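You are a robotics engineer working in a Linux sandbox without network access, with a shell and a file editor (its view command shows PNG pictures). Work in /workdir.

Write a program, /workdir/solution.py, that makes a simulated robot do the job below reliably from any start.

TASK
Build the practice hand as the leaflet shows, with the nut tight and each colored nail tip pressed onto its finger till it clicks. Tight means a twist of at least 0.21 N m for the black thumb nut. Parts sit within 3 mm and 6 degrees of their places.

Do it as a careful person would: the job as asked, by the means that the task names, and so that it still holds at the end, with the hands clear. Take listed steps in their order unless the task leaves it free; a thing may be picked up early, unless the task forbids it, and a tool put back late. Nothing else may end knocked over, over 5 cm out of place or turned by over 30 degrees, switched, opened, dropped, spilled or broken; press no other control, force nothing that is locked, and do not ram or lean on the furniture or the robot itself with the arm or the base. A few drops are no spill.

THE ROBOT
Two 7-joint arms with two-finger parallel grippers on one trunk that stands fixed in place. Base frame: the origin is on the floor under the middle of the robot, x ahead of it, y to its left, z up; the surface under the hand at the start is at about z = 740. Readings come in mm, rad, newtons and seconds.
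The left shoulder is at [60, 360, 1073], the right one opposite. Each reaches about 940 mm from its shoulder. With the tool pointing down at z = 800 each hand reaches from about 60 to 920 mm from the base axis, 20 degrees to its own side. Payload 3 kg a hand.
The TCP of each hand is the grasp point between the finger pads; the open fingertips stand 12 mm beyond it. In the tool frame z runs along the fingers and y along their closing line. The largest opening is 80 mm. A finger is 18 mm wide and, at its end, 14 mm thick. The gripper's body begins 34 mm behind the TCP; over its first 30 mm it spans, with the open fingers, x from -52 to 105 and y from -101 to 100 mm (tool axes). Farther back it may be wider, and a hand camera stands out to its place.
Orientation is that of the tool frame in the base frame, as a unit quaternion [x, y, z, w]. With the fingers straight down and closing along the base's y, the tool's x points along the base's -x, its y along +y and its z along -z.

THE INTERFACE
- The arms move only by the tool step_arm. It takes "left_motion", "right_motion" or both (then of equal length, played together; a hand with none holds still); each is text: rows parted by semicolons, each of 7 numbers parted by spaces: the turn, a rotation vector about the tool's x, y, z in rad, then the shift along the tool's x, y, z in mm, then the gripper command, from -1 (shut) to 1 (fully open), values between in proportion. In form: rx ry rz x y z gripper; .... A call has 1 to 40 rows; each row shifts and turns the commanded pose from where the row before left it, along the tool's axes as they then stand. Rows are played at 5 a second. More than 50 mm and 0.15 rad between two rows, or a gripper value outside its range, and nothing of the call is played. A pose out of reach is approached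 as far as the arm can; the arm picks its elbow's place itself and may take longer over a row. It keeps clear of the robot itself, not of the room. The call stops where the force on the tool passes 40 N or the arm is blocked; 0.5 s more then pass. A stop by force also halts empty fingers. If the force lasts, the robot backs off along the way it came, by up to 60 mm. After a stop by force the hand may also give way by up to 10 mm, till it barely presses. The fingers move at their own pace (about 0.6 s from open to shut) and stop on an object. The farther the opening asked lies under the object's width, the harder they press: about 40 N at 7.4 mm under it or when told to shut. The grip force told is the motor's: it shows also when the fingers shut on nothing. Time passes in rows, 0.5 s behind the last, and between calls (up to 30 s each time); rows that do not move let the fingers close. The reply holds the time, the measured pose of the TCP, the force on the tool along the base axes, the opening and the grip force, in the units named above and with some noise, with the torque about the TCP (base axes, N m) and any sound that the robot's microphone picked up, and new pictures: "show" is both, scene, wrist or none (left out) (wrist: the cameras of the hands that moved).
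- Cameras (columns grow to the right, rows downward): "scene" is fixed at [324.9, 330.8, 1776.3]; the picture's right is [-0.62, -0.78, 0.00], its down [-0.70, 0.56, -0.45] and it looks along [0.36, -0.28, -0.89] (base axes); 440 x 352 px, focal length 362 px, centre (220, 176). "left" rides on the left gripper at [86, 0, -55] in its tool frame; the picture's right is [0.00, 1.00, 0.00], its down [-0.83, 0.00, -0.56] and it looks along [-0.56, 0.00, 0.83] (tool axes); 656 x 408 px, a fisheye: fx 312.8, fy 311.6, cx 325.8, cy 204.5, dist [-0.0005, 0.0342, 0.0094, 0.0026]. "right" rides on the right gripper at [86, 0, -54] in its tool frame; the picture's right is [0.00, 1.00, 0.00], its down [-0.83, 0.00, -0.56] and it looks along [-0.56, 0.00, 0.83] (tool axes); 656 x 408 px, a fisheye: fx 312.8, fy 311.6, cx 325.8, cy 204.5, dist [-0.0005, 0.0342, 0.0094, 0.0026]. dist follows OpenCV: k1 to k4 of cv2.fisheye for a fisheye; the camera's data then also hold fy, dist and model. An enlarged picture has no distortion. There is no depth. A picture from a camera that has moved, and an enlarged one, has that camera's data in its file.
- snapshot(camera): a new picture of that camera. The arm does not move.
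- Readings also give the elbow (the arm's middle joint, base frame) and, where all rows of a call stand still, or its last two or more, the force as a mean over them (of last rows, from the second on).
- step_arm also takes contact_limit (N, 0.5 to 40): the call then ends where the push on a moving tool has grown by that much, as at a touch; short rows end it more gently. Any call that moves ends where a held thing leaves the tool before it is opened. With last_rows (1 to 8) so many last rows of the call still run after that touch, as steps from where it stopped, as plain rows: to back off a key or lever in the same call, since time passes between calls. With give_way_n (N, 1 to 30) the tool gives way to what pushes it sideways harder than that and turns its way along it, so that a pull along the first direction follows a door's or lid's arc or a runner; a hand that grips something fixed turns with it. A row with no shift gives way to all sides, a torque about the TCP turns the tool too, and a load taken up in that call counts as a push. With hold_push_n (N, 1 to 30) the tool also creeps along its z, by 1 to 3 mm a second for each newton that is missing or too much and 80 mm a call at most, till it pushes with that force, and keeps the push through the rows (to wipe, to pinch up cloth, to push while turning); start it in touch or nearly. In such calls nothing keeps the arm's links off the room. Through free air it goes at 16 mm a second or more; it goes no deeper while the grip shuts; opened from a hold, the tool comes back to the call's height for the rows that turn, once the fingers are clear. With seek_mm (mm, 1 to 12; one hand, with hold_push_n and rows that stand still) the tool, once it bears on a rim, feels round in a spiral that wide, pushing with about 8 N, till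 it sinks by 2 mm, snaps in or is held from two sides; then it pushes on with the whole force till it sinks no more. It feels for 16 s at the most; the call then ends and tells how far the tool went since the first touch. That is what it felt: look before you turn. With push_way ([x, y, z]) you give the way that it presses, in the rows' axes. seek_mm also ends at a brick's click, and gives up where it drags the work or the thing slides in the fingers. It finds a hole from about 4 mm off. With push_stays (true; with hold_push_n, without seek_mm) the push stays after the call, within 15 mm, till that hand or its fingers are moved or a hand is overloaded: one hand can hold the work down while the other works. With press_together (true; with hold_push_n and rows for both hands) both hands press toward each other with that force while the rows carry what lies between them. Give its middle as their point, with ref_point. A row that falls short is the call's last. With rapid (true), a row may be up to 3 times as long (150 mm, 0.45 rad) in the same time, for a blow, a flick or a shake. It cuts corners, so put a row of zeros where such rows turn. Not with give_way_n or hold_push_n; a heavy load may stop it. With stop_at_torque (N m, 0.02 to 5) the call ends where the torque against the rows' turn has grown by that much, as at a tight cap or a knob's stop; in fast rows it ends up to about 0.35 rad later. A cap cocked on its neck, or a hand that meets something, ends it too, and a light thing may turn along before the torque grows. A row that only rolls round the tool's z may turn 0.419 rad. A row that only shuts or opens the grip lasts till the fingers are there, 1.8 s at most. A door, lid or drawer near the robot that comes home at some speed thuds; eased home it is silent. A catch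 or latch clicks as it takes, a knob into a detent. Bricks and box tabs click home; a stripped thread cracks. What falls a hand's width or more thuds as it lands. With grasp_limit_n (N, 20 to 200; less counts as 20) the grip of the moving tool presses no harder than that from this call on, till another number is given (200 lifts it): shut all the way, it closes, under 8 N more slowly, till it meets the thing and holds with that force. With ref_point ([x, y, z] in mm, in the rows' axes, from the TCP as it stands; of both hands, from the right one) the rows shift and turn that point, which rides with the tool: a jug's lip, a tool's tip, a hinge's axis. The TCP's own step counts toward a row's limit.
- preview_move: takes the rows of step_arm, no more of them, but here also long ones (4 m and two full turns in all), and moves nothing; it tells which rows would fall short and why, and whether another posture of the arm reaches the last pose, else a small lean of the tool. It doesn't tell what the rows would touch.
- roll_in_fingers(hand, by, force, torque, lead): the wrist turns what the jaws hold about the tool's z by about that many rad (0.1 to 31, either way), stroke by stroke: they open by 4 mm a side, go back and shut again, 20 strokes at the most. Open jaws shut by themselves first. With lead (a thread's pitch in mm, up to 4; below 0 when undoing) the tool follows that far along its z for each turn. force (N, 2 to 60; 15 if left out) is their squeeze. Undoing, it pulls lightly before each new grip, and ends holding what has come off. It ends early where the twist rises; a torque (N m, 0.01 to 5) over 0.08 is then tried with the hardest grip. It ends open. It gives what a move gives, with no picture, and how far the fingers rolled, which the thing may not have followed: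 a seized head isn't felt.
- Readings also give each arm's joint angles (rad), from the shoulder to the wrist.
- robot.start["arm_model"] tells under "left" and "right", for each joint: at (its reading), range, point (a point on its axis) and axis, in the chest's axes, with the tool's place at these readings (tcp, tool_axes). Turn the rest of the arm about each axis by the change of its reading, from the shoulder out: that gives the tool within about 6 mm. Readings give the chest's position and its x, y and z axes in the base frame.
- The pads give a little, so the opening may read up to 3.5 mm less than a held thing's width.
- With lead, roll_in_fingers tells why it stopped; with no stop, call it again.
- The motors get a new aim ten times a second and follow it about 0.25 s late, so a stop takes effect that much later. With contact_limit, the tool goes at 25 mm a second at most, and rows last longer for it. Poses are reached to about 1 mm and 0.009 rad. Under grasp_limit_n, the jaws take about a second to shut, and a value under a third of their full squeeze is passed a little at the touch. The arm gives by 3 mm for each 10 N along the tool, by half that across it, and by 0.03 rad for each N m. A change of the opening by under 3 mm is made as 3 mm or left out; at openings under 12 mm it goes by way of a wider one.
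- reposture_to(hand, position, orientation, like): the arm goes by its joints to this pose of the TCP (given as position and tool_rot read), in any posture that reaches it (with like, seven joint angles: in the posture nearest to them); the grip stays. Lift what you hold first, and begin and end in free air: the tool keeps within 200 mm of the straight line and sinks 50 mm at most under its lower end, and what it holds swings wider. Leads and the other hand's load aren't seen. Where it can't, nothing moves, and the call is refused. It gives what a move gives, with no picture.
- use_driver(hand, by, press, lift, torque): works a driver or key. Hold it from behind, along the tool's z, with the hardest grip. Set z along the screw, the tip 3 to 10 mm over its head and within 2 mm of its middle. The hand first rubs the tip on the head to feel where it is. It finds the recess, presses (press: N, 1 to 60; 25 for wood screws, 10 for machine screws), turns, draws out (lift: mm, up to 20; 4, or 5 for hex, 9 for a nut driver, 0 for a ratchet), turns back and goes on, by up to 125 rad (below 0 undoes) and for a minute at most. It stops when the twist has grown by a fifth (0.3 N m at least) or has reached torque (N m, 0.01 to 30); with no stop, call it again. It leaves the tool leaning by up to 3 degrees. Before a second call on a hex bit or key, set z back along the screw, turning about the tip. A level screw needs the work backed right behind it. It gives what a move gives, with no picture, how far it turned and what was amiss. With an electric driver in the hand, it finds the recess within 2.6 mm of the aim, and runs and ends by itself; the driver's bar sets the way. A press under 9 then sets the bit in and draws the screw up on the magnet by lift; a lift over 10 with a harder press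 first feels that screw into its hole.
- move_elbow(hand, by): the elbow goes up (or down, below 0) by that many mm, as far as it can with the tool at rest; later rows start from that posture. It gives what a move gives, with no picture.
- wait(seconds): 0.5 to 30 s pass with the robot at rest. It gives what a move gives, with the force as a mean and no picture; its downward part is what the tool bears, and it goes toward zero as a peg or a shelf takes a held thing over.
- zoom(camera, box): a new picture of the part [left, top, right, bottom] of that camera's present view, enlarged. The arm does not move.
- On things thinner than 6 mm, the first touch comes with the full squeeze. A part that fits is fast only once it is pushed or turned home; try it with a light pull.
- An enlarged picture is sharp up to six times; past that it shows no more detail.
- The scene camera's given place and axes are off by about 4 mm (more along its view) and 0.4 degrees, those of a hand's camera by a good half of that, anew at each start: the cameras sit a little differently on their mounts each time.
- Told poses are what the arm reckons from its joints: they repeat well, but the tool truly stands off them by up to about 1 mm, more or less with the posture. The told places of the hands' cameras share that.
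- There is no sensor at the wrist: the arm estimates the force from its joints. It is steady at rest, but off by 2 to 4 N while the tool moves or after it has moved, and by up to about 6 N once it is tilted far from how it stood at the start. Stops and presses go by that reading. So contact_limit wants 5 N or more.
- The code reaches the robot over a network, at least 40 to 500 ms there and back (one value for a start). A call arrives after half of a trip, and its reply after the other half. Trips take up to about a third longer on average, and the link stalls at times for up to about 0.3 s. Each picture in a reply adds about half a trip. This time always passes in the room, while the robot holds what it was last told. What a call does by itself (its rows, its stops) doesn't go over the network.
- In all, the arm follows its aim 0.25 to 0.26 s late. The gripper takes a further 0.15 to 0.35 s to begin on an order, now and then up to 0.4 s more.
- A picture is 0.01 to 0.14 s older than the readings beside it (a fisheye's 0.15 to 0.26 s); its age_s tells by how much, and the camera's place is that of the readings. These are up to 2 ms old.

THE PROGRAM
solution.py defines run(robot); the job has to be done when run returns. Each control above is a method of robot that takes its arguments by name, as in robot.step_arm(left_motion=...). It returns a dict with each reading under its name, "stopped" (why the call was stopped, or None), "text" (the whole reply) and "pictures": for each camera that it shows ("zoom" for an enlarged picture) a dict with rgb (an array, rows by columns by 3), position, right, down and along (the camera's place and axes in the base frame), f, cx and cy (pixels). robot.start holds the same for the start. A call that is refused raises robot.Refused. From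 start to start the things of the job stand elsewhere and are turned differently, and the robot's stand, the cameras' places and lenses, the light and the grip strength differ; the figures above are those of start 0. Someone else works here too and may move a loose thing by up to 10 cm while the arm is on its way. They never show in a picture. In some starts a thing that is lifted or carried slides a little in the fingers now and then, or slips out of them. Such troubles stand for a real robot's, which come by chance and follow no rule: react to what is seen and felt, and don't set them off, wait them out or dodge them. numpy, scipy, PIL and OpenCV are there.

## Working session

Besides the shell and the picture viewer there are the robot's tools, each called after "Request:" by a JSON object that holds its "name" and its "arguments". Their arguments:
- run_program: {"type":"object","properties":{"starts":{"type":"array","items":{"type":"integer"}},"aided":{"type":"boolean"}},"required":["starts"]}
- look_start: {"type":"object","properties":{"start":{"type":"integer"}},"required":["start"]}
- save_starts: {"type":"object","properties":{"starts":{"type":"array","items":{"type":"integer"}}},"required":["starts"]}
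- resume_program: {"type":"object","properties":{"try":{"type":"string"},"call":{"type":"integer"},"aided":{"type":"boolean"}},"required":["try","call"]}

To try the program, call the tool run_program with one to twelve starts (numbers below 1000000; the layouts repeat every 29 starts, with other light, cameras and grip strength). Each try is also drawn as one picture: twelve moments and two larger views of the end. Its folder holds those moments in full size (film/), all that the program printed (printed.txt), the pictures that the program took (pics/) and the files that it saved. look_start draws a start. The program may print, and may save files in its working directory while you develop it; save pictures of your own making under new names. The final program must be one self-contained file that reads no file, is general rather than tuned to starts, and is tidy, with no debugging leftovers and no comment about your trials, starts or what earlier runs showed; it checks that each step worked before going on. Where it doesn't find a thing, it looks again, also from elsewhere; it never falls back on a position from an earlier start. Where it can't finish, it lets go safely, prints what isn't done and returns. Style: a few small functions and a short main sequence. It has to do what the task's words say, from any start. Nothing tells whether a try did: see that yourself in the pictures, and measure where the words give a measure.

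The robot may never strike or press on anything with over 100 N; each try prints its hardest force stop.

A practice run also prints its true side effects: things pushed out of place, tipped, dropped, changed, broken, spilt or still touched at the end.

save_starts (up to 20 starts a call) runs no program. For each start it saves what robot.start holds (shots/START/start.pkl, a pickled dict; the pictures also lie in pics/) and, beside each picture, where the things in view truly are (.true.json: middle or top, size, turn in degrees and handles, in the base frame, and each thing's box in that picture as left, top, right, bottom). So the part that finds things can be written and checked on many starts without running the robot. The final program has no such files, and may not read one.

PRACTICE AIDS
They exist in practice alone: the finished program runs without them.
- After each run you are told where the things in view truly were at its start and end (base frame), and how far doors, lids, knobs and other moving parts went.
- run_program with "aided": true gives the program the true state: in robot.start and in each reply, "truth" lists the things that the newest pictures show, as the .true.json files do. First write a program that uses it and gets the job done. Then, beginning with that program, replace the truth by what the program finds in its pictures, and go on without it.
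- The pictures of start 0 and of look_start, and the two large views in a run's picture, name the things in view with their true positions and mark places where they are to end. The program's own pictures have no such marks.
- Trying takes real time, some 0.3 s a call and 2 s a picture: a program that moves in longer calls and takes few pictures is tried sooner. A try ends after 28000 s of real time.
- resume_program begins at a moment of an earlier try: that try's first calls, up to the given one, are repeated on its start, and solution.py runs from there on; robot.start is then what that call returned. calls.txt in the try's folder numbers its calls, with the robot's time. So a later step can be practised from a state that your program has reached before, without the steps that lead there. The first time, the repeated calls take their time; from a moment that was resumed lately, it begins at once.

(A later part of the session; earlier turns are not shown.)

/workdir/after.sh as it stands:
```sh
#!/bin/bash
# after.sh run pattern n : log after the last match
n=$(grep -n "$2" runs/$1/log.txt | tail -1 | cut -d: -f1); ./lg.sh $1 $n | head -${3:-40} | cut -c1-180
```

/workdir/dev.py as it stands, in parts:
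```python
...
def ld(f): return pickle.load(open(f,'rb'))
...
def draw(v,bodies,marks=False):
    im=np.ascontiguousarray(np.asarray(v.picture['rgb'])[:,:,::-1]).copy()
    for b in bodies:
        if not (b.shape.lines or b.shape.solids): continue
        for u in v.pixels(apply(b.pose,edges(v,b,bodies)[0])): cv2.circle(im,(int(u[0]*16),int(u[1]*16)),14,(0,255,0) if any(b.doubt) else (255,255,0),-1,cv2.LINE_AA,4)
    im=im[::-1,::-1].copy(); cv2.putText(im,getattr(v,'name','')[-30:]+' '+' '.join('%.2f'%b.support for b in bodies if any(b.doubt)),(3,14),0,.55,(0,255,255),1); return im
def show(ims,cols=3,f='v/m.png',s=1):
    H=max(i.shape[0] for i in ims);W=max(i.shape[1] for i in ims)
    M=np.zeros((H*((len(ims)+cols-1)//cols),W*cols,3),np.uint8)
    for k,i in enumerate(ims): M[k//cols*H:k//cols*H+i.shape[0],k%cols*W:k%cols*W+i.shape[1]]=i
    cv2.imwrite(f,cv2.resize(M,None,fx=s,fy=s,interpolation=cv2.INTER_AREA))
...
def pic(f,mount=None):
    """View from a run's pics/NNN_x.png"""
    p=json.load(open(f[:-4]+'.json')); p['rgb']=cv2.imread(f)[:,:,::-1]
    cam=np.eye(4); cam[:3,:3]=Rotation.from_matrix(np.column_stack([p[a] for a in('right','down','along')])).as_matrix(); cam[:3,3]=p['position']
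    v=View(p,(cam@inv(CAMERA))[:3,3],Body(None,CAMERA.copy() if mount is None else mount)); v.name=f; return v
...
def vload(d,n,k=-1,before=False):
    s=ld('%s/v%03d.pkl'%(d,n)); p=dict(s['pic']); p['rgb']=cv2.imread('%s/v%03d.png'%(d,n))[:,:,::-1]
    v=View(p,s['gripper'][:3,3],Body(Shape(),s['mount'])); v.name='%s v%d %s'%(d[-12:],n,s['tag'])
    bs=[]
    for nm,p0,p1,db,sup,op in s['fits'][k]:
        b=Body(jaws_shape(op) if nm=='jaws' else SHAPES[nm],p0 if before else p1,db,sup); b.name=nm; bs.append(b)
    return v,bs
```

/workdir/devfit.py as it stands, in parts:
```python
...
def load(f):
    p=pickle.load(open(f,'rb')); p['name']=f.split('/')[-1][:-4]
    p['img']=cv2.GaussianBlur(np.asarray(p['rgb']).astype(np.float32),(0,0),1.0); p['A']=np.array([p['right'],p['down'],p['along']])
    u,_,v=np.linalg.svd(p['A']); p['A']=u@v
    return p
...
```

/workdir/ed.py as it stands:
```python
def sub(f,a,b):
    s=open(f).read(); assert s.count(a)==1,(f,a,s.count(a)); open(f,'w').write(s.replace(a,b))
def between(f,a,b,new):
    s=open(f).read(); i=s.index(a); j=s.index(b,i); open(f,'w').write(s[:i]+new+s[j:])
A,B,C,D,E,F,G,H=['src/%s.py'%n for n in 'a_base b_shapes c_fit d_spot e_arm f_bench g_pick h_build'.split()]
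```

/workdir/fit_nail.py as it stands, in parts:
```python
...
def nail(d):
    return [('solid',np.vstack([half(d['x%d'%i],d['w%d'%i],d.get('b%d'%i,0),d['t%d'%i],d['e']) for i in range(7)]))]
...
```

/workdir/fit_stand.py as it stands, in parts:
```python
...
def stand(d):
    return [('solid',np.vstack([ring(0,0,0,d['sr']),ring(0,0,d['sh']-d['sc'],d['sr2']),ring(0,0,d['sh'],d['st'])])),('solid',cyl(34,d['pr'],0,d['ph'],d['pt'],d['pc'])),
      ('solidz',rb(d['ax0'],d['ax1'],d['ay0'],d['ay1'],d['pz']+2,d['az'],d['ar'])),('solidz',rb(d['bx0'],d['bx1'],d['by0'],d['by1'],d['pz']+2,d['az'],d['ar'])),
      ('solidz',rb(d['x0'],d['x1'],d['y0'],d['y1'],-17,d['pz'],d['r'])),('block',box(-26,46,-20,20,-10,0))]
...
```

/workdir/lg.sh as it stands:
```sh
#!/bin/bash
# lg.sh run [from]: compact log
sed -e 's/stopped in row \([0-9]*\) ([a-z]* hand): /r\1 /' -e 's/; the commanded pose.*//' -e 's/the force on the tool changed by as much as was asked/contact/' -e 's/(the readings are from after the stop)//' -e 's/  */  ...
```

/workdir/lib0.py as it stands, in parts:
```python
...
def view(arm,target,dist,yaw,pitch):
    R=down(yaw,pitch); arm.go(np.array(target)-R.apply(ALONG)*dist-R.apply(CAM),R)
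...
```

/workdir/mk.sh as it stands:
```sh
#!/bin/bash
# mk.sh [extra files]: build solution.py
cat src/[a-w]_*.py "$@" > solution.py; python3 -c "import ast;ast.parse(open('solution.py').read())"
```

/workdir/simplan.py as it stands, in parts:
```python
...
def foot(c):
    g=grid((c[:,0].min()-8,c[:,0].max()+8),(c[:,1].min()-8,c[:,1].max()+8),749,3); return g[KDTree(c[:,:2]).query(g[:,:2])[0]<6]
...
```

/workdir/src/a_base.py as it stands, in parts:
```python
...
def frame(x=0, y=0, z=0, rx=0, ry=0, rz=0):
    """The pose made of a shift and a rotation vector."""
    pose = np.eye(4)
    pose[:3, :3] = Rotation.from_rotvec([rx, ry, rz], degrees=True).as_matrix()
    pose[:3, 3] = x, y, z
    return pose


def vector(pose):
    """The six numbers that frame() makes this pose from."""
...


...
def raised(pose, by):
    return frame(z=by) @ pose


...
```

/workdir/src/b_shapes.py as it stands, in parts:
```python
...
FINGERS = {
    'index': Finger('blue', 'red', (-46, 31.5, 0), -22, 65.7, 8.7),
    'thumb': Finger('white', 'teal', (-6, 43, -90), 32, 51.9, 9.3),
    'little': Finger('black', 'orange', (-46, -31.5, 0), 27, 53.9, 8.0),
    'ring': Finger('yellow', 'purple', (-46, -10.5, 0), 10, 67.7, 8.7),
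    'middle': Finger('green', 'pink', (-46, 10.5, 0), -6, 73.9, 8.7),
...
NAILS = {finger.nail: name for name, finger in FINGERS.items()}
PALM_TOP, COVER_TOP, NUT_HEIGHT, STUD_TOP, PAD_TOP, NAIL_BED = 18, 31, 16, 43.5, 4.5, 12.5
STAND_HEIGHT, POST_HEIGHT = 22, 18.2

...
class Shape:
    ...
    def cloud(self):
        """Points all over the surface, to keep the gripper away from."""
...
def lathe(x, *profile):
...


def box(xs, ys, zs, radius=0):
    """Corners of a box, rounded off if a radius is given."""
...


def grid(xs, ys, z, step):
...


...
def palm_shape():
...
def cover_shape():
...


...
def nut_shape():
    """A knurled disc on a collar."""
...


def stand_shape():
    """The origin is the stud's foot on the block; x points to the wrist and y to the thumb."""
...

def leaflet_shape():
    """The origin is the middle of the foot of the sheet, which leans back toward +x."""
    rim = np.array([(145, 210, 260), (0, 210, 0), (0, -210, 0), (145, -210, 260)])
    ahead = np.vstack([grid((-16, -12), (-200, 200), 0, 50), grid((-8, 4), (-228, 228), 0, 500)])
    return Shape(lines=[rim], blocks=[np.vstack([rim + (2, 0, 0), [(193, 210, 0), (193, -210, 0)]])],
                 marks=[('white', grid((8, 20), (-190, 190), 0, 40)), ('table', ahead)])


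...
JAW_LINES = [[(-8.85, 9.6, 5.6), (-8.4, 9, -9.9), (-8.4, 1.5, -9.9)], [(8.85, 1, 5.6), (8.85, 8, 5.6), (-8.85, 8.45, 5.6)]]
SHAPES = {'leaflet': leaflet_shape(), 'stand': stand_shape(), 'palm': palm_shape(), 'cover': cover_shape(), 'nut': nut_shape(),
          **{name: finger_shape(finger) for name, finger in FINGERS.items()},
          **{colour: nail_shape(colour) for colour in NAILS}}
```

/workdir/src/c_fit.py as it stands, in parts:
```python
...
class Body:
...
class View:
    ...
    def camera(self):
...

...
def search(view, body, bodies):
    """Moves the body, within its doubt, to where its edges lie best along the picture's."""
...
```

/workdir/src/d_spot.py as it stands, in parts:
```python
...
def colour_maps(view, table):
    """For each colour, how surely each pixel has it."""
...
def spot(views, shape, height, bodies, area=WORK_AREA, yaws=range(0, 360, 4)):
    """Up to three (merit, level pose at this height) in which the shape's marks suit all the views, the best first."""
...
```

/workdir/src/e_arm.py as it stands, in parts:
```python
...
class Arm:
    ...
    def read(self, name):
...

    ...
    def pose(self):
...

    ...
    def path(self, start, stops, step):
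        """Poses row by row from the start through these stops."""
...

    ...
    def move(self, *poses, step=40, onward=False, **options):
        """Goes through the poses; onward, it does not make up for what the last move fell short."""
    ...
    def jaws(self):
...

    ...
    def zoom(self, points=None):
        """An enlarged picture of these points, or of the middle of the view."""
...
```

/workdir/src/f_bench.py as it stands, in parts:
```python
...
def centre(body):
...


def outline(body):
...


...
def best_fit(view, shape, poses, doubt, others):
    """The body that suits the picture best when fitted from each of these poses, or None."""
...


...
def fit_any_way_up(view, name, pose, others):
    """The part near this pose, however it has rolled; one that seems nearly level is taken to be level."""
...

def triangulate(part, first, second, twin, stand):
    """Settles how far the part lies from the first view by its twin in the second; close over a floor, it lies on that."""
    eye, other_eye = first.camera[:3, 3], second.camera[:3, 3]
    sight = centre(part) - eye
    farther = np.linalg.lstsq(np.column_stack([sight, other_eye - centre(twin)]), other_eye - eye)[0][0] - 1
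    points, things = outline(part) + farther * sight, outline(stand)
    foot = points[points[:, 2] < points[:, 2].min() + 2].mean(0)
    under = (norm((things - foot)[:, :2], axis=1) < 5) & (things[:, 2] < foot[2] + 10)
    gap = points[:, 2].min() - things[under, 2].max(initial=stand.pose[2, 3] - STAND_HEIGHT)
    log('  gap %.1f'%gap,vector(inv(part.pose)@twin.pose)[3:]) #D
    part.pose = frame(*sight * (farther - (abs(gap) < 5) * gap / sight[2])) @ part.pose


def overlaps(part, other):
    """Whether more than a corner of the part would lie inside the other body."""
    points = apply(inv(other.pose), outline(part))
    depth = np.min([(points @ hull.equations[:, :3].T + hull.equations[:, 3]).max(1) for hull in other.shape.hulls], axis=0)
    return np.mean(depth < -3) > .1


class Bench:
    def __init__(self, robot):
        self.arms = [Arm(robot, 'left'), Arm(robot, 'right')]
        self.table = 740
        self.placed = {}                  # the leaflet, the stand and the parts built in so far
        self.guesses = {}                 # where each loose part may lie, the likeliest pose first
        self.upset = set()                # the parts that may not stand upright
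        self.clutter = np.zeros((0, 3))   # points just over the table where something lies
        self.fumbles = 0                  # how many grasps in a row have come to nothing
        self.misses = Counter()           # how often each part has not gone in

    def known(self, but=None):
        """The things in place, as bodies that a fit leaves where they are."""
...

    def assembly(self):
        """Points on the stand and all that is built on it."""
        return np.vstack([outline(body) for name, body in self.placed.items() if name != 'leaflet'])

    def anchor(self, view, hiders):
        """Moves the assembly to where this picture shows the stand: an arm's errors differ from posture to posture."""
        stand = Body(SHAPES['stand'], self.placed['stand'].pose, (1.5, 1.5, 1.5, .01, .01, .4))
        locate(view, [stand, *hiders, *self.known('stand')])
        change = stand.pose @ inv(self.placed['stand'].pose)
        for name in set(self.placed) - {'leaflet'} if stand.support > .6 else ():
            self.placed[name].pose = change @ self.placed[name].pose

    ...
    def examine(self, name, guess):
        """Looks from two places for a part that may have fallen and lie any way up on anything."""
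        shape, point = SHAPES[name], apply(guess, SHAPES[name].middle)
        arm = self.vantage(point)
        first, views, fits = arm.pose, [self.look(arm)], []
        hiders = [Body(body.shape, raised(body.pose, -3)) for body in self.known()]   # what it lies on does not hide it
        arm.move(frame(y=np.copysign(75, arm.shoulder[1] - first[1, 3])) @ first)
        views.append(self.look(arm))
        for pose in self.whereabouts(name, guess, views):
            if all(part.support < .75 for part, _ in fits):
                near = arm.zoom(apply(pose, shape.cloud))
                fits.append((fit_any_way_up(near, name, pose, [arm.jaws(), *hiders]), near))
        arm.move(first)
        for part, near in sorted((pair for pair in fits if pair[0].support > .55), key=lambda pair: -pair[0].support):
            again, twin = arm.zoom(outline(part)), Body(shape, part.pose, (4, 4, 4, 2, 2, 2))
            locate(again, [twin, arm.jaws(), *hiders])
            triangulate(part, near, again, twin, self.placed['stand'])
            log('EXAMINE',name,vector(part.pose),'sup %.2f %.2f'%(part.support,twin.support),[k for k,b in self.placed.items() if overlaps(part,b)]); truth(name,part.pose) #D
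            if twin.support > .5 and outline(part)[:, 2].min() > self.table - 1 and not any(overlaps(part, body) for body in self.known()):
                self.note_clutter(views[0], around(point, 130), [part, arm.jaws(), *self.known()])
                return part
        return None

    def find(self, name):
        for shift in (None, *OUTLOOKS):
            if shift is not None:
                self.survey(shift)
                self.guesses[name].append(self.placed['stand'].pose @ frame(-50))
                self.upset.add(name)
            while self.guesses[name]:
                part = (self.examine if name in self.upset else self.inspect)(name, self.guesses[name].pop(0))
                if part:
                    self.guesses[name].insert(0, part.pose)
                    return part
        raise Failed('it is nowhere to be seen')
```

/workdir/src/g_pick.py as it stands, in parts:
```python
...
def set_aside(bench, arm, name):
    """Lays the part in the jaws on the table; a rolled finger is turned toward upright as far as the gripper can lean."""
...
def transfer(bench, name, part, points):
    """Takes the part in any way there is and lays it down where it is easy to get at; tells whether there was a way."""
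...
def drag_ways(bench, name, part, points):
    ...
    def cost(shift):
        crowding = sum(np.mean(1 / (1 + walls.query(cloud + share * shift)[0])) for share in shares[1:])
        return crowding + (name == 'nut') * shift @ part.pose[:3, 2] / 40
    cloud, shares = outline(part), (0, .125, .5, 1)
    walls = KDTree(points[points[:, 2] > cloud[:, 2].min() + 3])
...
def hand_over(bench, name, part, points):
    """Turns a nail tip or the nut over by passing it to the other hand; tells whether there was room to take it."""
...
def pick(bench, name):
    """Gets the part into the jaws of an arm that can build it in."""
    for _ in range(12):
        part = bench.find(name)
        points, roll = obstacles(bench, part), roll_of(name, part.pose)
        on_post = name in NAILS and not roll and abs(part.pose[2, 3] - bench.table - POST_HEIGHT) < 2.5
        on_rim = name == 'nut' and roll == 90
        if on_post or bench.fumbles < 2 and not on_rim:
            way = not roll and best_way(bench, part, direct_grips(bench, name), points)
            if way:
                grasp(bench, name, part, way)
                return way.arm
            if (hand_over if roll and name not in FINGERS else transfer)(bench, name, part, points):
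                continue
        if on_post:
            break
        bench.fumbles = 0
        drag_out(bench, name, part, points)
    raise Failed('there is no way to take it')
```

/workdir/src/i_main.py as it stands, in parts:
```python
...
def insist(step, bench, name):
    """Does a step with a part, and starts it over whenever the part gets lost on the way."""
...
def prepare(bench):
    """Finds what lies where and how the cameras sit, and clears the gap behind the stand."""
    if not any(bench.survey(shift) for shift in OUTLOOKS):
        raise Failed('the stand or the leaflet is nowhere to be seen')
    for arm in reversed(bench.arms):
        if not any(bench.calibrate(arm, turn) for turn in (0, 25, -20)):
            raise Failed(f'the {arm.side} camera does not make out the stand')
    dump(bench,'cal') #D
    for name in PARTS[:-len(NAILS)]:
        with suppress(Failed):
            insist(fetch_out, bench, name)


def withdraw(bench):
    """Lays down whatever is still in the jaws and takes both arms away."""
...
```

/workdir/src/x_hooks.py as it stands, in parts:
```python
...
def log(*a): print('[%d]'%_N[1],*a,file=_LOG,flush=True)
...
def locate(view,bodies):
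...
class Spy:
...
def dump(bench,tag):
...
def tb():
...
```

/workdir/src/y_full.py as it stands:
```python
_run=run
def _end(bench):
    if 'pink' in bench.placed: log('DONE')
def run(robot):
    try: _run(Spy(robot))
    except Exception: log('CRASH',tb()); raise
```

```bash
cd /workdir; python3 - <<'E'
import json,glob,numpy as np
for s in (1,3,7):
    T={}
    for f in glob.glob('shots/%d/pics/*.true.json'%s):
        J=json.load(open(f))
        for x in J if isinstance(J,list) else J.get('things'): T[x['name']]=x
    print([x for k,x in T.items() if 'nail' in k and not k.endswith('nail tip')], np.mean([x['centre'] for k,x in T.items() if k.endswith('nail tip')],0), list(T))
E
cat > e2.py <<'E'
from ed import *
sub(B,'''def leaflet_shape():''','''def rack_shape():
    """The origin is on the table under the middle pin; the nail tips point toward -x."""
    ys = range(-90, 91, 45)
    outer = np.vstack([grid((-38, 30), (-100, 100), 0, 70), grid((-15, 8), (-124, 124), 0, 250)])
    return Shape(solids=[box((-26.8, 18.2), (-110.5, 110.5), (0, 6)), *(box((-17, 5), (y - 4, y + 4), (6, POST_HEIGHT)) for y in ys)],
                 blocks=[lathe(0, (2, POST_HEIGHT), (2, POST_HEIGHT + 3.5)) + (0, y, 0) for y in ys],
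                 marks=[('not table', grid((-20, 12), (-103, 103), 6, 16)), ('table', outer)])


def leaflet_shape():''')
sub(B,"""SHAPES = {'leaflet': leaflet_shape(), 'stand': stand_shape(), 'palm': palm_shape(), 'cover': cover_shape(), 'nut': nut_shape(),
""","""SHAPES = {'leaflet': leaflet_shape(), 'stand': stand_shape(), 'rack': rack_shape(),
          'palm': palm_shape(), 'cover': cover_shape(), 'nut': nut_shape(),
""")
E
python3 e2.py; cat > t23.py <<'E'
from dev import *
ims=[]
for s in map(int,sys.argv[1:]):
    T={}
    for f in glob.glob('shots/%d/pics/*.true.json'%s):
        J=json.load(open(f))
        for x in J if isinstance(J,list) else J.get('things'): T[x['name']]=x
    h=next((x for k,x in T.items() if 'nail' in k and not k.endswith('nail tip')),None)
    c=np.mean([x['centre'] for k,x in T.items() if k.endswith('nail tip')],0); yaw=T['red nail tip']['yaw']+90
    d=sorted(glob.glob('runs/0[23]?_start%d'%s))[-1]
    st=ld(d+'/state_cal.pkl'); pl=[Body(SHAPES[k],p) for k,p in st['placed'].items() if k in('stand','leaflet')]
    for f in sorted(glob.glob(d+'/pics/*_left.png'))[1:]:
        first=f.endswith(('003_left.png','002_left.png'))
        v=pic(f,None if first else st['arms'][0][0]); v.colours=colour_maps(v,740); t=time.time()
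        hits=spot([v],SHAPES['rack'],740,pl,yaws=range(-45,46,3))
        b=best_fit(v,SHAPES['rack'],[p for _,p in hits],(4,4,.1,.01,.01,2),pl)
        if b: print(s,f[-12:],['%.2f'%m for m,_ in hits],'sup %.2f'%b.support,vector(inv(frame(*c[:2],740,rz=yaw)@frame(6.5))@b.pose)[[0,1,5]],'%.1fs'%(time.time()-t),flush=True)
        if b and len(ims)<6 and (first or b.support>.6): ims.append(draw(v,[b]))
show(ims,2)
E
python3 t23.py 1 7
```

```text
[{'name': 'nail tip holder', 'centre': [833.0, 200.0, 751.0], 'size': [224.0, 48.0, 22.0], 'yaw': -101.0, 'tilt': 0, 'foot_top_z': [740.0, 762.0], 'box': [231, 171, 373, 220]}] [831.8 200.4 762. ] ['practice hand palm', 'practice hand cover', 'practice thumb', 'practice index finger', 'practice middle finger', 'practice ring finger', 'practice little finger', 'black thumb nut', 'teal nail tip', 'red nail tip', 'pink nail tip', 'purple nail tip', 'orange nail tip', 'nail tip holder']
[{'name': 'nail tip holder', 'centre': [673.0, 382.0, 751.0], 'size': [224.0, 48.0, 22.0], 'yaw': -84.0, 'tilt': 0, 'foot_top_z': [740.0, 762.0], 'box': [239, 149, 401, 194]}] [670.8 381.4 762. ] ['practice hand palm', 'practice hand cover', 'practice thumb', 'practice index finger', 'practice middle finger', 'practice ring finger', 'practice little finger', 'black thumb nut', 'teal nail tip', 'red nail tip', 'pink nail tip', 'purple nail tip', 'orange nail tip', 'nail tip holder']
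[{'name': 'nail tip holder', 'centre': [795.0, 152.0, 751.0], 'size': [224.0, 48.0, 22.0], 'yaw': -74.0, 'tilt': 0, 'foot_top_z': [740.0, 762.0], 'box': [204, 211, 341, 265]}] [793.  151.2 762. ] ['practice hand palm', 'practice hand cover', 'practice thumb', 'practice index finger', 'practice middle finger', 'practice ring finger', 'practice little finger', 'black thumb nut', 'teal nail tip', 'red nail tip', 'pink nail tip', 'purple nail tip', 'orange nail tip', 'nail tip holder']
1 003_left.png ['0.75', '0.65', '0.62'] sup 0.76 [ 2.35 -2.8   0.25] 0.9s
1 061_left.png ['0.70', '0.57', '0.54'] sup 0.79 [ 137.81 -231.09   11.27] 0.6s
1 065_left.png ['0.63', '0.58', '0.56'] sup 0.78 [ 121.03 -132.24   11.94] 0.6s
1 077_left.png ['0.66', '0.57', '0.52'] sup 0.53 [2.61 1.1  1.04] 0.8s
1 079_left.png ['0.74', '0.57', '0.57'] sup 0.93 [ 119.49 -123.4    11.44] 0.6s
1 098_left.png ['0.66', '0.66', '0.58'] sup 0.58 [3.41 0.53 0.06] 0.7s
1 100_left.png ['0.71', '0.60', '0.57'] sup 0.58 [ 2.98  1.9  -0.1 ] 0.6s
1 298_left.png ['0.69', '0.57', '0.57'] sup 0.46 [2.23 0.08 0.18] 0.7s
1 316_left.png ['0.65', '0.60', '0.58'] sup 0.46 [ 3.14  0.48 -0.04] 0.7s
1 344_left.png ['0.72', '0.64', '0.59'] sup 0.35 [ 2.1   0.24 -0.3 ] 0.6s
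1 376_left.png ['0.79', '0.54', '0.52'] sup 0.75 [0.49 0.19 0.28] 0.5s
1 401_left.png ['0.77', '0.56', '0.49'] sup 0.82 [ 149.11 -295.42   11.09] 0.4s
1 424_left.png ['0.82', '0.62', '0.50'] sup 0.76 [-0.84  0.54  0.17] 0.5s
1 496_left.png ['0.82', '0.52', '0.52'] sup 0.68 [0.7  1.03 0.39] 0.5s
1 508_left.png ['0.80', '0.52', '0.51'] sup 0.78 [ 0.37 -0.99  0.31] 0.4s
1 510_left.png ['0.79', '0.53', '0.51'] sup 0.82 [ 140.75 -249.11   11.58] 0.4s
1 534_left.png ['0.92', '0.57', '0.53'] sup 0.84 [ 0.37 -0.62  0.35] 0.4s
7 003_left.png ['0.79', '0.64', '0.60'] sup 0.83 [ 2.22 -4.08  0.34] 0.9s
7 020_left.png ['0.75', '0.69', '0.57'] sup 0.84 [-0.87  6.02  0.42] 0.5s
7 024_left.png ['0.55', '0.53', '0.52'] sup 0.50 [-0.72 51.31  0.51] 0.5s
7 029_left.png ['0.75', '0.65', '0.64'] sup 0.50 [2.35 2.5  0.08] 0.6s
7 047_left.png ['0.76', '0.63', '0.61'] sup 0.50 [ 3.81 -0.79  0.23] 0.6s
7 060_left.png ['0.75', '0.61', '0.60'] sup 0.49 [ 4.15 -1.22  0.26] 0.8s
7 063_left.png ['0.68', '0.62', '0.61'] sup 0.43 [ 3.   43.64  0.36] 0.7s
7 082_left.png ['0.66', '0.65', '0.63'] sup 0.50 [ 3.   -0.52  0.23] 0.7s
7 084_left.png ['0.69', '0.63', '0.62'] sup 0.55 [ 0.89  1.76 -0.67] 0.7s
7 328_left.png ['0.62', '0.59', '0.55'] sup 0.93 [-0.92  7.29  0.44] 0.5s
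7 354_left.png ['0.60', '0.59', '0.59'] sup 0.34 [  -2.2  -498.13    4.7 ] 0.8s
7 382_left.png ['0.75', '0.52', '0.51'] sup 0.62 [-0.51 -2.22  0.35] 0.5s
7 407_left.png ['0.85', '0.59', '0.55'] sup 0.76 [-0.48  1.78  0.32] 0.4s
7 431_left.png ['0.79', '0.55', '0.51'] sup 0.85 [  49.85 -277.12  -11.85] 0.4s
7 598_left.png ['0.90', '0.61', '0.59'] sup 0.86 [-0.18  1.49  0.34] 0.4s
7 655_left.png ['0.90', '0.62', '0.56'] sup 0.85 [-0.94  2.41  0.06] 0.4s
```

```bash
cd /workdir; cat > e3.py <<'E'
from ed import *
I='src/i_main.py'
between(B,'def rack_shape','def leaflet_shape','''def rack_shape():
    """The origin is on the table under the middle pin; the nail tips point toward -x."""
    posts = [(0, k * POST_SPACING, 0) for k in range(-2, 3)]
    return Shape(blocks=[box((-28.3, 19.3), (-112, 112), (0, 6)), *(box((-17, 5), (-4, 4), (6, POST_HEIGHT)) + at for at in posts),
                         *(lathe(0, (2, POST_HEIGHT), (2, POST_HEIGHT + 3.5)) + at for at in posts)])


''')
sub(B,'STAND_HEIGHT, POST_HEIGHT = 22, 18.2','STAND_HEIGHT, POST_HEIGHT, POST_SPACING = 22, 18.2, 45')
# floors
sub(F,'def triangulate(part, first, second, twin, stand):','def triangulate(part, first, second, twin, floors, table):')
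sub(F,'''    points, things = outline(part) + farther * sight, outline(stand)
''','''    points = outline(part) + farther * sight
''')
sub(F,'''    under = (norm((things - foot)[:, :2], axis=1) < 5) & (things[:, 2] < foot[2] + 10)
    gap = points[:, 2].min() - things[under, 2].max(initial=stand.pose[2, 3] - STAND_HEIGHT)''','''    under = (norm((floors - foot)[:, :2], axis=1) < 5) & (floors[:, 2] < foot[2] + 10)
    gap = points[:, 2].min() - floors[under, 2].max(initial=table)''')
sub(F,'''def overlaps(part, other):''','''def colour_shows(view, part):
    """Whether the picture has the part's main colour where the part is taken to be."""
    pixels = view.pixels(outline(part))[None].astype(np.float32)
    log('  colour %.2f'%cv2.remap(view.colours[part.shape.marks[0][0]], pixels, None, cv2.INTER_LINEAR).mean()) #D
    return cv2.remap(view.colours[part.shape.marks[0][0]], pixels, None, cv2.INTER_LINEAR).mean() > .15


def overlaps(part, other):''')
sub(F,"# the leaflet, the stand and the parts built in so far","# the leaflet, the rack, the stand and the parts built in so far")
sub(F,'''        """Points on the stand and all that is built on it."""''','''        """Points on the rack, the stand and all that is built on that."""''')
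sub(F,"for name in set(self.placed) - {'leaflet'} if","for name in set(self.placed) - {'leaflet', 'rack'} if")
sub(F,'''                fits.append((fit_any_way_up(near, name, pose, [arm.jaws(), *hiders]), near))
        arm.move(first)
''','''                part = fit_any_way_up(near, name, pose, [arm.jaws(), *hiders])
                if part.support > .55 and colour_shows(views[1], part):
                    fits.append((part, near))
        arm.move(first)
        floors = np.vstack([outline(body) for thing, body in self.placed.items() if thing in ('stand', 'rack')])
''')
sub(F,"sorted((pair for pair in fits if pair[0].support > .55), key=","sorted(fits, key=")
sub(F,"triangulate(part, near, again, twin, self.placed['stand'])","triangulate(part, near, again, twin, floors, self.table)")
sub(F,"> self.table - 1 and not any","> self.table - 4 and not any")
sub(F,'''    def find(self, name):
''','''    def on_post(self, name, part):
        return name in NAILS and part.pose[2, 2] > .9 and abs(part.pose[2, 3] - self.table - POST_HEIGHT) < 2.5

    def note_rack(self, nail):
        """Takes the rack to lie under a nail tip on a post: the nearest post, or at first the middle one."""
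        along = (inv(self.placed.get('rack', nail).pose) @ nail.pose)[1, 3]
        post = np.clip(round(along / POST_SPACING), -2, 2)
        self.placed['rack'] = Body(SHAPES['rack'], nail.pose @ frame(0, -post * POST_SPACING, -POST_HEIGHT))
        log('RACK',post,along,vector(self.placed['rack'].pose)) #D

    def find(self, name):
''')
sub(F,'''                    self.guesses[name].insert(0, part.pose)
                    return part''','''                    self.guesses[name].insert(0, part.pose)
                    if self.on_post(name, part):
                        self.note_rack(part)
                    return part''')
sub(G,'''        on_post = name in NAILS and not roll and abs(part.pose[2, 3] - bench.table - POST_HEIGHT) < 2.5
        on_rim = name == 'nut' and roll == 90
''','''        on_post, on_rim = bench.on_post(name, part), name == 'nut' and roll == 90
''')
sub(G,'''            if (hand_over if roll and name not in FINGERS else transfer)(bench, name, part, points):
''','''            if roll and name not in FINGERS and hand_over(bench, name, part, points) or transfer(bench, name, part, points):
''')
sub(G,'''        return crowding + (name == 'nut') * shift @ part.pose[:3, 2] / 40
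''','''        been_there = any(norm(part.pose[:2, 3] + shift[:2] - pose[:2, 3]) < 30 for pose in bench.guesses[name])
        return crowding + been_there / 4 + (name == 'nut') * shift @ part.pose[:3, 2] / 40
''')
sub(I,'''    dump(bench,'cal') #D
''','''    row = sorted((name for name in NAILS if bench.guesses[name]), key=lambda name: bench.guesses[name][0][1, 3])
    if len(row) == len(NAILS):
        bench.find(row[2])   # the middle one tells where the rack lies
    dump(bench,'cal') #D
''')
E
python3 e3.py; ./mk.sh src/x_hooks.py src/y_full.py; python3 - <<'E'
from dev import *
s=SHAPES['rack']; print(len(s.cloud), s.cloud.min(0), s.cloud.max(0), [len(SHAPES[k].cloud) for k in SHAPES])
E
```

```text
2792 [ -28.3 -112.     0. ] [ 19.3 112.   21.7] [3364, 11635, 2792, 3755, 3801, 682, 1154, 1059, 973, 1211, 1280, 252, 252, 252, 252, 252]
```

```bash
cd /workdir; python3 - <<'E'
from ed import *
sub('src/i_main.py',"        bench.find(row[2])   #","        insist(Bench.find, bench, row[2])   #")
E
cat > t24.py <<'E'
from dev import *
import re
out=[]
for d in sorted(glob.glob('runs/03[01]_start*')+glob.glob('runs/028_start*')):
    L=open(d+'/log.txt').read().split('\n')
    J={f:np.array(json.load(open(f))['position']) for f in glob.glob(d+'/pics/*.json') if 'left' in f[-12:] or 'right' in f[-12:] if 'true' not in f}
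    allp=sorted(glob.glob(d+'/pics/*_zoom.png'))
    for i,l in enumerate(L):
        if 'EXAMINE' in l and 'TRUTH' in L[i+1]:
            name=l.split()[2]; p=np.array(re.search(r'EXAMINE \w+ \[(.*?)\]',l).group(1).split(),float)
            err=norm(np.array(re.search(r'mine-true \[(.*?)\]',L[i+1]).group(1).split(),float))
            n=int(re.search(r'fit v(\d+)',next(x for x in L[i::-1] if 'fit v' in x)).group(1))
            v,_=vload(d,n); 
            zf=next((z for z in allp if norm(np.array(json.load(open(z[:-3]+'json'))['position'])-v.picture['position'])<.01),None)
            if not zf: continue
            f=[f for f in sorted(J) if os.path.basename(f)<os.path.basename(zf)][-1]
            w=pic(f[:-4]+'png',v.mount.pose); w.colours=colour_maps(w,740); part=Body(SHAPES[name],frame(*p))
            px=w.pixels(outline(part))[None].astype(np.float32)
            c=cv2.remap(w.colours[part.shape.marks[0][0]],px,None,cv2.INTER_LINEAR).mean()
            out.append((c,name,err,d[5:],n))
for o in sorted(out)[:45]: print('%.2f %s err %.0f %s v%d'%o)
print(len(out)); print([('%.2f %s err %.0f %s v%d'%o) for o in sorted(out) if o[2]>12 and o[0]>.1])
E
python3 t24.py
```

```text
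0.00 teal err 168 031_start40 v184
0.00 teal err 170 031_start40 v178
0.00 teal err 168 031_start40 v181
0.00 teal err 168 031_start40 v174
0.00 teal err 170 031_start40 v170
0.00 nut err 270 031_start40 v116
0.07 nut err 608 031_start36 v97
0.19 nut err 182 031_start40 v141
0.20 nut err 729 031_start36 v103
0.24 nut err 195 031_start40 v146
0.31 nut err 161 031_start40 v110
0.33 nut err 246 031_start40 v122
0.34 nut err 1 031_start38 v106
0.50 orange err 1 030_start6 v115
0.56 purple err 2 030_start14 v164
0.56 orange err 2 030_start14 v154
0.56 orange err 2 031_start40 v213
0.57 orange err 1 031_start36 v147
0.57 orange err 1 028_start11 v91
0.58 red err 1 028_start17 v70
0.58 orange err 1 030_start7 v115
0.59 nut err 195 031_start40 v132
0.59 red err 2 028_start18 v69
0.59 teal err 2 028_start18 v89
0.59 orange err 1 031_start38 v139
0.61 little err 1 028_start6 v42
0.61 nut err 97 031_start36 v82
0.61 orange err 1 031_start38 v143
0.62 red err 1 030_start6 v73
0.62 red err 2 031_start36 v122
0.62 orange err 1 028_start1 v108
0.62 red err 1 030_start4 v82
0.63 little err 1 030_start0 v49
0.64 little err 1 028_start17 v33
0.64 middle err 2 031_start39 v66
0.64 orange err 1 031_start35 v146
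0.64 little err 2 030_start14 v44
0.64 red err 1 031_start35 v113
0.64 orange err 2 030_start4 v115
0.64 middle err 2 031_start38 v74
0.65 purple err 1 028_start18 v104
0.65 orange err 2 030_start7 v128
0.65 orange err 2 028_start1 v101
0.65 ring err 1 031_start29 v55
0.65 index err 2 031_start33 v26
347
['0.19 nut err 182 031_start40 v141', '0.20 nut err 729 031_start36 v103', '0.24 nut err 195 031_start40 v146', '0.31 nut err 161 031_start40 v110', '0.33 nut err 246 031_start40 v122', '0.59 nut err 195 031_start40 v132', '0.61 nut err 97 031_start36 v82', '0.69 nut err 283 031_start40 v117', '0.73 nut err 295 031_start36 v94', '0.74 nut err 667 031_start36 v90', '0.75 cover err 119 031_start40 v73', '0.76 nut err 229 031_start40 v111', '0.79 nut err 662 031_start36 v91', '0.80 nut err 661 031_start36 v92', '0.80 cover err 120 031_start40 v79', '0.81 cover err 22 031_start40 v85', '0.84 cover err 26 031_start29 v79', '0.85 cover err 76 030_start2 v89', '0.86 cover err 212 030_start2 v130', '0.86 cover err 312 030_start2 v164', '0.86 cover err 312 030_start2 v159', '0.87 cover err 311 030_start2 v139', '0.87 cover err 312 030_start2 v144', '0.87 cover err 312 030_start2 v169', '0.87 cover err 312 030_start2 v149', '0.88 cover err 311 030_start2 v154', '0.90 nut err 266 031_start40 v133', '0.91 cover err 58 030_start3 v64', '0.94 nut err 679 031_start36 v102', '0.94 nut err 263 031_start40 v123', '0.99 nut err 33 031_start40 v102', '1.00 nut err 21 031_start40 v109']
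```

```bash
cd /workdir; for s in 36 40; do ./after.sh 031_start$s "===== build_in nut" 700 | sed '/===== build_in red/q' | grep "EXAMINE\|LOST\|INJECT\|DRAG\|HAND\|TRANS\|TRUTH" | cut -c1-150| head -48; echo; done
```

```text
[279] TRUTH nut mine-true [-0.6 -0. 0.12] yaw 167.9 tilt 0 true [447.0, 303.0, 748.0] 151.0 [740.0, 756.0]
[282] INJECT nut far 11 [688.93 -74.51 834.22 -0.44 -0.21 5.45]
[283] LOST nut it slipped out of the jaws
[294] EXAMINE nut [599.69 -80.48 769.75 108.66 11.44 12.42] sup 0.58 0.43 ['stand']
[294] TRUTH nut mine-true [-88.33 -13.79 -36.85] yaw 175.3 tilt 23 true [690.0, -74.0, 804.0] 113.0 [788.0, 820.0]
[320] EXAMINE nut [596.75 589.72 729.69 107.37 0.01 -0.06] sup 0.67 0.21 []
[320] TRUTH nut mine-true [-93.26 656.09 -76.7 ] yaw 156.9 tilt 23 true [690.0, -74.0, 804.0] 113.0 [788.0, 820.0]
[321] EXAMINE nut [656.36 589.81 729.25 107.39 -0.09 0.01] sup 0.65 0.20 []
[321] TRUTH nut mine-true [-33.65 656.17 -77.14] yaw 157.0 tilt 23 true [690.0, -74.0, 804.0] 113.0 [788.0, 820.0]
[322] EXAMINE nut [681.51 589.73 729.15 107.38 -0.3 0.14] sup 0.65 0.23 []
[322] TRUTH nut mine-true [ -8.5 656.1 -77.24] yaw 157.2 tilt 23 true [690.0, -74.0, 804.0] 113.0 [788.0, 820.0]
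[330] EXAMINE nut [ 872.06 -296.51 801.35 91.06 18.06 17.5 ] sup 0.87 0.33 []
[330] TRUTH nut mine-true [ 185.13 -229.89 -2.97] yaw 179.7 tilt 23 true [690.0, -74.0, 804.0] 113.0 [788.0, 820.0]
[338] EXAMINE nut [1026.86 -579.6 772.49 -68.55 -159.53 3.92] sup 0.57 0.33 []
[338] TRUTH nut mine-true [ 335.91 -505.58 -39.46] yaw -158.5 tilt 23 true [690.0, -74.0, 804.0] 113.0 [788.0, 820.0]
[349] EXAMINE nut [848.98 585. 748.26 86.98 -87.42 -55.66] sup 0.57 0.39 []
[349] TRUTH nut mine-true [151.73 659.02 -59.11] yaw 67.0 tilt 23 true [690.0, -74.0, 804.0] 113.0 [788.0, 820.0]
[350] EXAMINE nut [992.36 591.75 732.18 117.51 1.02 -0.73] sup 0.56 0.10 []
[350] TRUTH nut mine-true [302.35 658.66 -75.51] yaw 155.8 tilt 23 true [690.0, -74.0, 804.0] 113.0 [788.0, 820.0]
[360] EXAMINE nut [690.63 -78.32 795.5 -15.72 20.53 85.24] sup 0.78 0.78 []
[360] TRUTH nut mine-true [ 1.14 -1.17 -1.16] yaw -116.4 tilt 23 true [690.0, -74.0, 804.0] 113.0 [788.0, 820.0]
[366] TRUTH nut mine-true [ 0.32 0.86 -0.04] yaw -116.3 tilt 23 true [690.0, -74.0, 804.0] 113.0 [788.0, 820.0]
[370] TRUTH nut mine-true [ 0.84 0.2 -0.49] yaw -113.4 tilt 1 true [692.0, -89.0, 841.0] -174.0 [832.0, 849.0]
[375] TRUTH nut mine-true [ 0.88 0.84 -0.47] yaw -113.5 tilt 0 true [691.0, -90.0, 808.0] -173.0 [800.0, 816.0]
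[385] TRUTH nut mine-true [ 0.39 0.88 -1.26] yaw 105.3 tilt 0 true [691.0, -90.0, 801.0] 164.0 [793.0, 809.0]

[336] TRUTH nut mine-true [-0.48 -0.44 0.32] yaw -165.7 tilt 0 true [630.0, 201.0, 748.0] -152.0 [740.0, 756.0]
[340] INJECT nut far 3 [641.91 -86.31 832.52 0.03 0.29 102.55]
[341] LOST nut it slipped out of the jaws
[350] EXAMINE nut [758.77 -46.65 781.5 32.94 161.98 -14.23] sup 1.00 0.33 []
[350] TRUTH nut mine-true [-27.6 -6.35 17.86] yaw 34.5 tilt 90 true [788.0, -42.0, 756.0] 166.0 [733.0, 779.0]
[373] EXAMINE nut [801.89 -56.54 741.44 -1.03 120.65 130.74] sup 0.72 0.48 []
[373] TRUTH nut mine-true [ 14.02 -6.57 -13.92] yaw -78.9 tilt 90 true [788.0, -42.0, 756.0] 166.0 [733.0, 779.0]
[374] EXAMINE nut [650.29 26.66 746.8 88.6 -85.65 -53.34] sup 0.64 0.57 ['stand']
[374] TRUTH nut mine-true [-144.93 68.33 -12.64] yaw 17.4 tilt 90 true [788.0, -42.0, 756.0] 166.0 [733.0, 779.0]
[375] EXAMINE nut [552.75 -24.09 769.08 61.92 61.3 74.76] sup 0.57 0.72 []
[375] TRUTH nut mine-true [-227.39 17.94 14.54] yaw -165.0 tilt 90 true [788.0, -42.0, 756.0] 166.0 [733.0, 779.0]
[375] DRAG nut left pitch 0 side 1 yaw 0 way [-34.64 20. 0. ] top [560.61 -24.06 787.35]
[390] EXAMINE nut [ 522.33 -0.66 753.2 -0.21 -94.07 -153.4 ] sup 0.61 0.26 ['stand']
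[390] TRUTH nut mine-true [-265.66 48.47 0.83] yaw -75.9 tilt 90 true [788.0, -42.0, 756.0] 166.0 [733.0, 779.0]
[391] EXAMINE nut [517.99 -96.65 775.27 87.77 -88.5 -54.51] sup 0.56 0.60 []
[391] TRUTH nut mine-true [-277.18 -54.64 15.72] yaw 14.4 tilt 90 true [788.0, -42.0, 756.0] 166.0 [733.0, 779.0]
[391] DRAG nut left pitch 0 side 1 yaw 0 way [40. -0. 0.] top [510.82 -96.64 787.21]
[407] EXAMINE nut [549.99 -91.42 795.73 103.85 13.48 7.28] sup 0.69 0.37 []
[407] TRUTH nut mine-true [-236.33 -56.97 37.71] yaw 114.3 tilt 90 true [788.0, -42.0, 756.0] 166.0 [733.0, 779.0]
[408] EXAMINE nut [533.23 -33.25 745.34 82.11 -84.91 -57.62] sup 0.62 0.61 ['stand']
[408] TRUTH nut mine-true [-262.28 8.77 -13.39] yaw 15.6 tilt 90 true [788.0, -42.0, 756.0] 166.0 [733.0, 779.0]
[427] EXAMINE nut [ 593.68 -46.68 763.33 4.83 -104.24 -146.22] sup 0.67 0.29 []
[427] TRUTH nut mine-true [-194.7 2.87 9.93] yaw -75.6 tilt 90 true [788.0, -42.0, 756.0] 166.0 [733.0, 779.0]
[428] EXAMINE nut [529.4 -41.27 754. 81.52 -82.61 -59.7 ] sup 0.59 0.61 ['stand']
[428] TRUTH nut mine-true [-266.22 0.75 -4.44] yaw 14.4 tilt 90 true [788.0, -42.0, 756.0] 166.0 [733.0, 779.0]
[446] EXAMINE nut [ 831.73 -226.38 755.44 14.21 -117.14 -122.41] sup 0.57 0.41 ['leaflet']
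[446] TRUTH nut mine-true [ 41.82 -176.62 -0.21] yaw -62.2 tilt 90 true [788.0, -42.0, 756.0] 166.0 [733.0, 779.0]
[456] EXAMINE nut [ 836. -239.17 756.7 14.19 -124.76 -116.22] sup 0.59 0.33 ['leaflet']
[456] TRUTH nut mine-true [ 46.2 -189.4 0.13] yaw -62.9 tilt 90 true [788.0, -42.0, 756.0] 166.0 [733.0, 779.0]
[466] EXAMINE nut [785.31 -50.05 755.67 13.52 119.23 118.88] sup 0.91 0.88 []
[466] TRUTH nut mine-true [-0.71 -0.3 -0.33] yaw -91.7 tilt 90 true [788.0, -42.0, 756.0] 166.0 [733.0, 779.0]
[466] DRAG nut right pitch 0 side 1 yaw 0 way [-10.35 -38.64 0. ] top [787.29 -42.3 771.47]
[477] EXAMINE nut [781.12 -65.41 739.88 0. 0. 9.5 ] sup 0.80 0.84 []
[477] TRUTH nut mine-true [-0.88 -0.41 -0.12] yaw 157.5 tilt 0 true [782.0, -65.0, 748.0] 122.0 [740.0, 756.0]
[482] TRUTH nut mine-true [-0.86 0. 0.09] yaw 156.2 tilt 0 true [782.0, -65.0, 748.0] 122.0 [740.0, 756.0]
[487] TRUTH nut mine-true [-0.14 -0.2 -0.17] yaw 155.9 tilt 0 true [642.0, -91.0, 841.0] 179.0 [833.0, 849.0]
[492] TRUTH nut mine-true [ 0.43 0.19 -0.34] yaw 154.9 tilt 0 true [641.0, -90.0, 808.0] -180.0 [800.0, 816.0]
[500] TRUTH nut mine-true [ 0.35 0.4 -1.59] yaw 114.2 tilt 0 true [641.0, -90.0, 801.0] 154.0 [793.0, 809.0]
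```

```bash
cd /workdir; cat > t25.py <<'E'
import re,glob,numpy as np
out=[]
for d in sorted(glob.glob('runs/031_start*')+glob.glob('runs/030_start*')+glob.glob('runs/028_start*')):
    L=open(d+'/log.txt').read().split('\n')
    for i,l in enumerate(L):
        if 'EXAMINE' in l and 'TRUTH' in L[i+1]:
            m=re.search(r'sup ([\d.]+) ([\d.]+)',l)
            if not m: continue
            err=np.linalg.norm(np.array(re.search(r'mine-true \[(.*?)\]',L[i+1]).group(1).split(),float))
            out.append((float(m[1]),float(m[2]),l.split()[2],err,d[5:],l.split()[0],l[m.end():]))
print('TRUE'); 
for o in sorted((o for o in out if o[3]<8),key=lambda o:o[0]+o[1])[:22]: print('%.2f %.2f %s err %.0f %s %s %s'%o)
print('FALSE'); 
for o in sorted((o for o in out if o[3]>=8),key=lambda o:-o[0]-o[1])[:32]: print('%.2f %.2f %s err %.0f %s %s %s'%o)
E
python3 t25.py
```

```text
TRUE
0.60 0.62 nut err 1 030_start10 [334] 
0.66 0.63 nut err 2 030_start12 [231] 
0.56 0.73 nut err 5 030_start14 [390] 
0.72 0.59 nut err 1 031_start38 [411]  []
0.62 0.75 nut err 3 030_start14 [45] 
0.67 0.71 nut err 0 031_start31 [348]  []
0.60 0.79 cover err 2 030_start19 [298] 
0.64 0.76 ring err 6 028_start16 [157] 
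0.74 0.68 nut err 6 031_start39 [420]  []
0.67 0.80 nut err 1 031_start29 [350]  []
0.75 0.73 nut err 1 031_start32 [311]  []
0.69 0.80 thumb err 1 030_start2 [85] 
0.71 0.78 cover err 1 031_start39 [357]  []
0.64 0.87 cover err 3 030_start2 [426] 
0.76 0.76 thumb err 2 030_start19 [112] 
0.82 0.71 nut err 5 031_start31 [308]  []
0.70 0.84 cover err 1 030_start9 [263] 
0.77 0.77 nut err 6 031_start32 [279]  []
0.78 0.78 nut err 2 031_start36 [360]  []
0.77 0.79 cover err 0 031_start38 [329]  []
0.76 0.81 cover err 2 030_start10 [277] 
0.76 0.81 nut err 2 031_start39 [442]  []
FALSE
0.79 0.83 orange err 10 030_start19 [429] 
0.73 0.79 nut err 11 030_start12 [250] 
0.75 0.77 teal err 170 031_start40 [596]  ['thumb']
0.75 0.75 teal err 168 031_start40 [618]  ['thumb']
1.00 0.33 nut err 33 031_start40 [350]  []
0.65 0.67 cover err 212 030_start2 [493] 
0.57 0.72 nut err 229 031_start40 [375]  []
0.67 0.57 cover err 119 031_start40 [262]  []
0.65 0.59 teal err 168 031_start40 [609]  []
0.62 0.61 nut err 263 031_start40 [408]  ['stand']
0.67 0.56 teal err 168 031_start40 [580]  []
0.67 0.55 teal err 170 031_start40 [563]  []
0.64 0.58 cover err 312 030_start2 [547] 
0.57 0.64 cover err 76 030_start2 [334] 
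0.64 0.57 nut err 161 031_start40 [374]  ['stand']
0.61 0.59 cover err 58 030_start3 [240] 
0.87 0.33 nut err 295 031_start36 [330]  []
0.72 0.48 nut err 21 031_start40 [373]  []
0.59 0.61 nut err 266 031_start40 [428]  ['stand']
0.64 0.55 cover err 312 030_start2 [569] 
0.62 0.56 cover err 311 030_start2 [558] 
0.63 0.55 cover err 312 030_start2 [580] 
0.62 0.56 cover err 312 030_start2 [591] 
0.60 0.58 cover err 120 031_start40 [274]  ['palm']
0.63 0.54 cover err 311 030_start2 [525] 
0.63 0.54 cover err 312 030_start2 [536] 
0.56 0.60 nut err 283 031_start40 [391]  []
0.58 0.48 cover err 22 031_start40 [291]  []
0.69 0.37 nut err 246 031_start40 [407]  []
0.58 0.43 nut err 97 031_start36 [294]  ['stand']
0.57 0.41 nut err 182 031_start40 [446]  ['leaflet']
0.57 0.39 nut err 679 031_start36 [349]  []
```

```bash
cd /workdir; cat > e4.py <<'E'
from ed import *
sub(F,'''            again, twin = arm.zoom(outline(part)), Body(shape, part.pose, (4, 4, 4, 2, 2, 2))
            locate(again, [twin, arm.jaws(), *hiders])
''','''            again, sight = arm.zoom(outline(part)), centre(part) - near.camera[:3, 3]
            depths = [frame(*share * sight) @ part.pose for share in (0, -.06, .06, -.12, .12)]
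            twin = best_fit(again, shape, depths, (3, 3, 3, 2, 2, 2), [arm.jaws(), *hiders])
''')
sub(F,'''            if twin.support > .5 and outline(part)[:, 2].min() > self.table - 4 and not any(overlaps(part, body) for body in self.known()):
''','''            possible = outline(part)[:, 2].min() > self.table - 4 and not any(overlaps(part, body) for body in self.known())
            if possible and part.support * twin.support > .42:
''')
E
python3 e4.py
cat > src/y_rack.py <<'E'
def drop_and_take(bench,name):
    arm=pick(bench,name)
    if name not in _DONE:
        _DONE.add(name); r=_RNG
        k=np.clip(round((inv(bench.placed['rack'].pose)@arm.pose)[1,3]/45),-2,2)
        at=bench.placed['rack'].pose@frame(r.uniform(-25,10),45*k+r.choice([-1,1])*r.uniform(8,22),r.uniform(32,45),rz=r.uniform(-30,30))
        arm.move(raised(arm.pose,12),at@inv(arm.held.pose),step=8); log('INJECT',name,vector(at))
        arm.opening=40; arm.move(arm.pose@frame(-6),step=4); arm.move(raised(arm.pose,20))
    set_aside(bench,arm,name); bench.placed[name]=Body(SHAPES[name],bench.guesses[name][0])
_DONE=set(); _RNG=None
def run(robot):
    global _RNG
    _RNG=np.random.default_rng(int(abs(robot.start['left_position'][0]+robot.start['right_position'][1])*10))
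    bench=Bench(Spy(robot))
    try:
        prepare(bench)
        for name in list(NAILS)[:3]:
            try: insist(drop_and_take,bench,name); print('ok',name)
            except Failed:
                log('EXC',tb()); print('FAILED',name,tb())
    except Exception: log('CRASH',tb()); raise
    finally: withdraw(bench)
E
./mk.sh src/x_hooks.py src/y_rack.py
```

```text
(no output)
```

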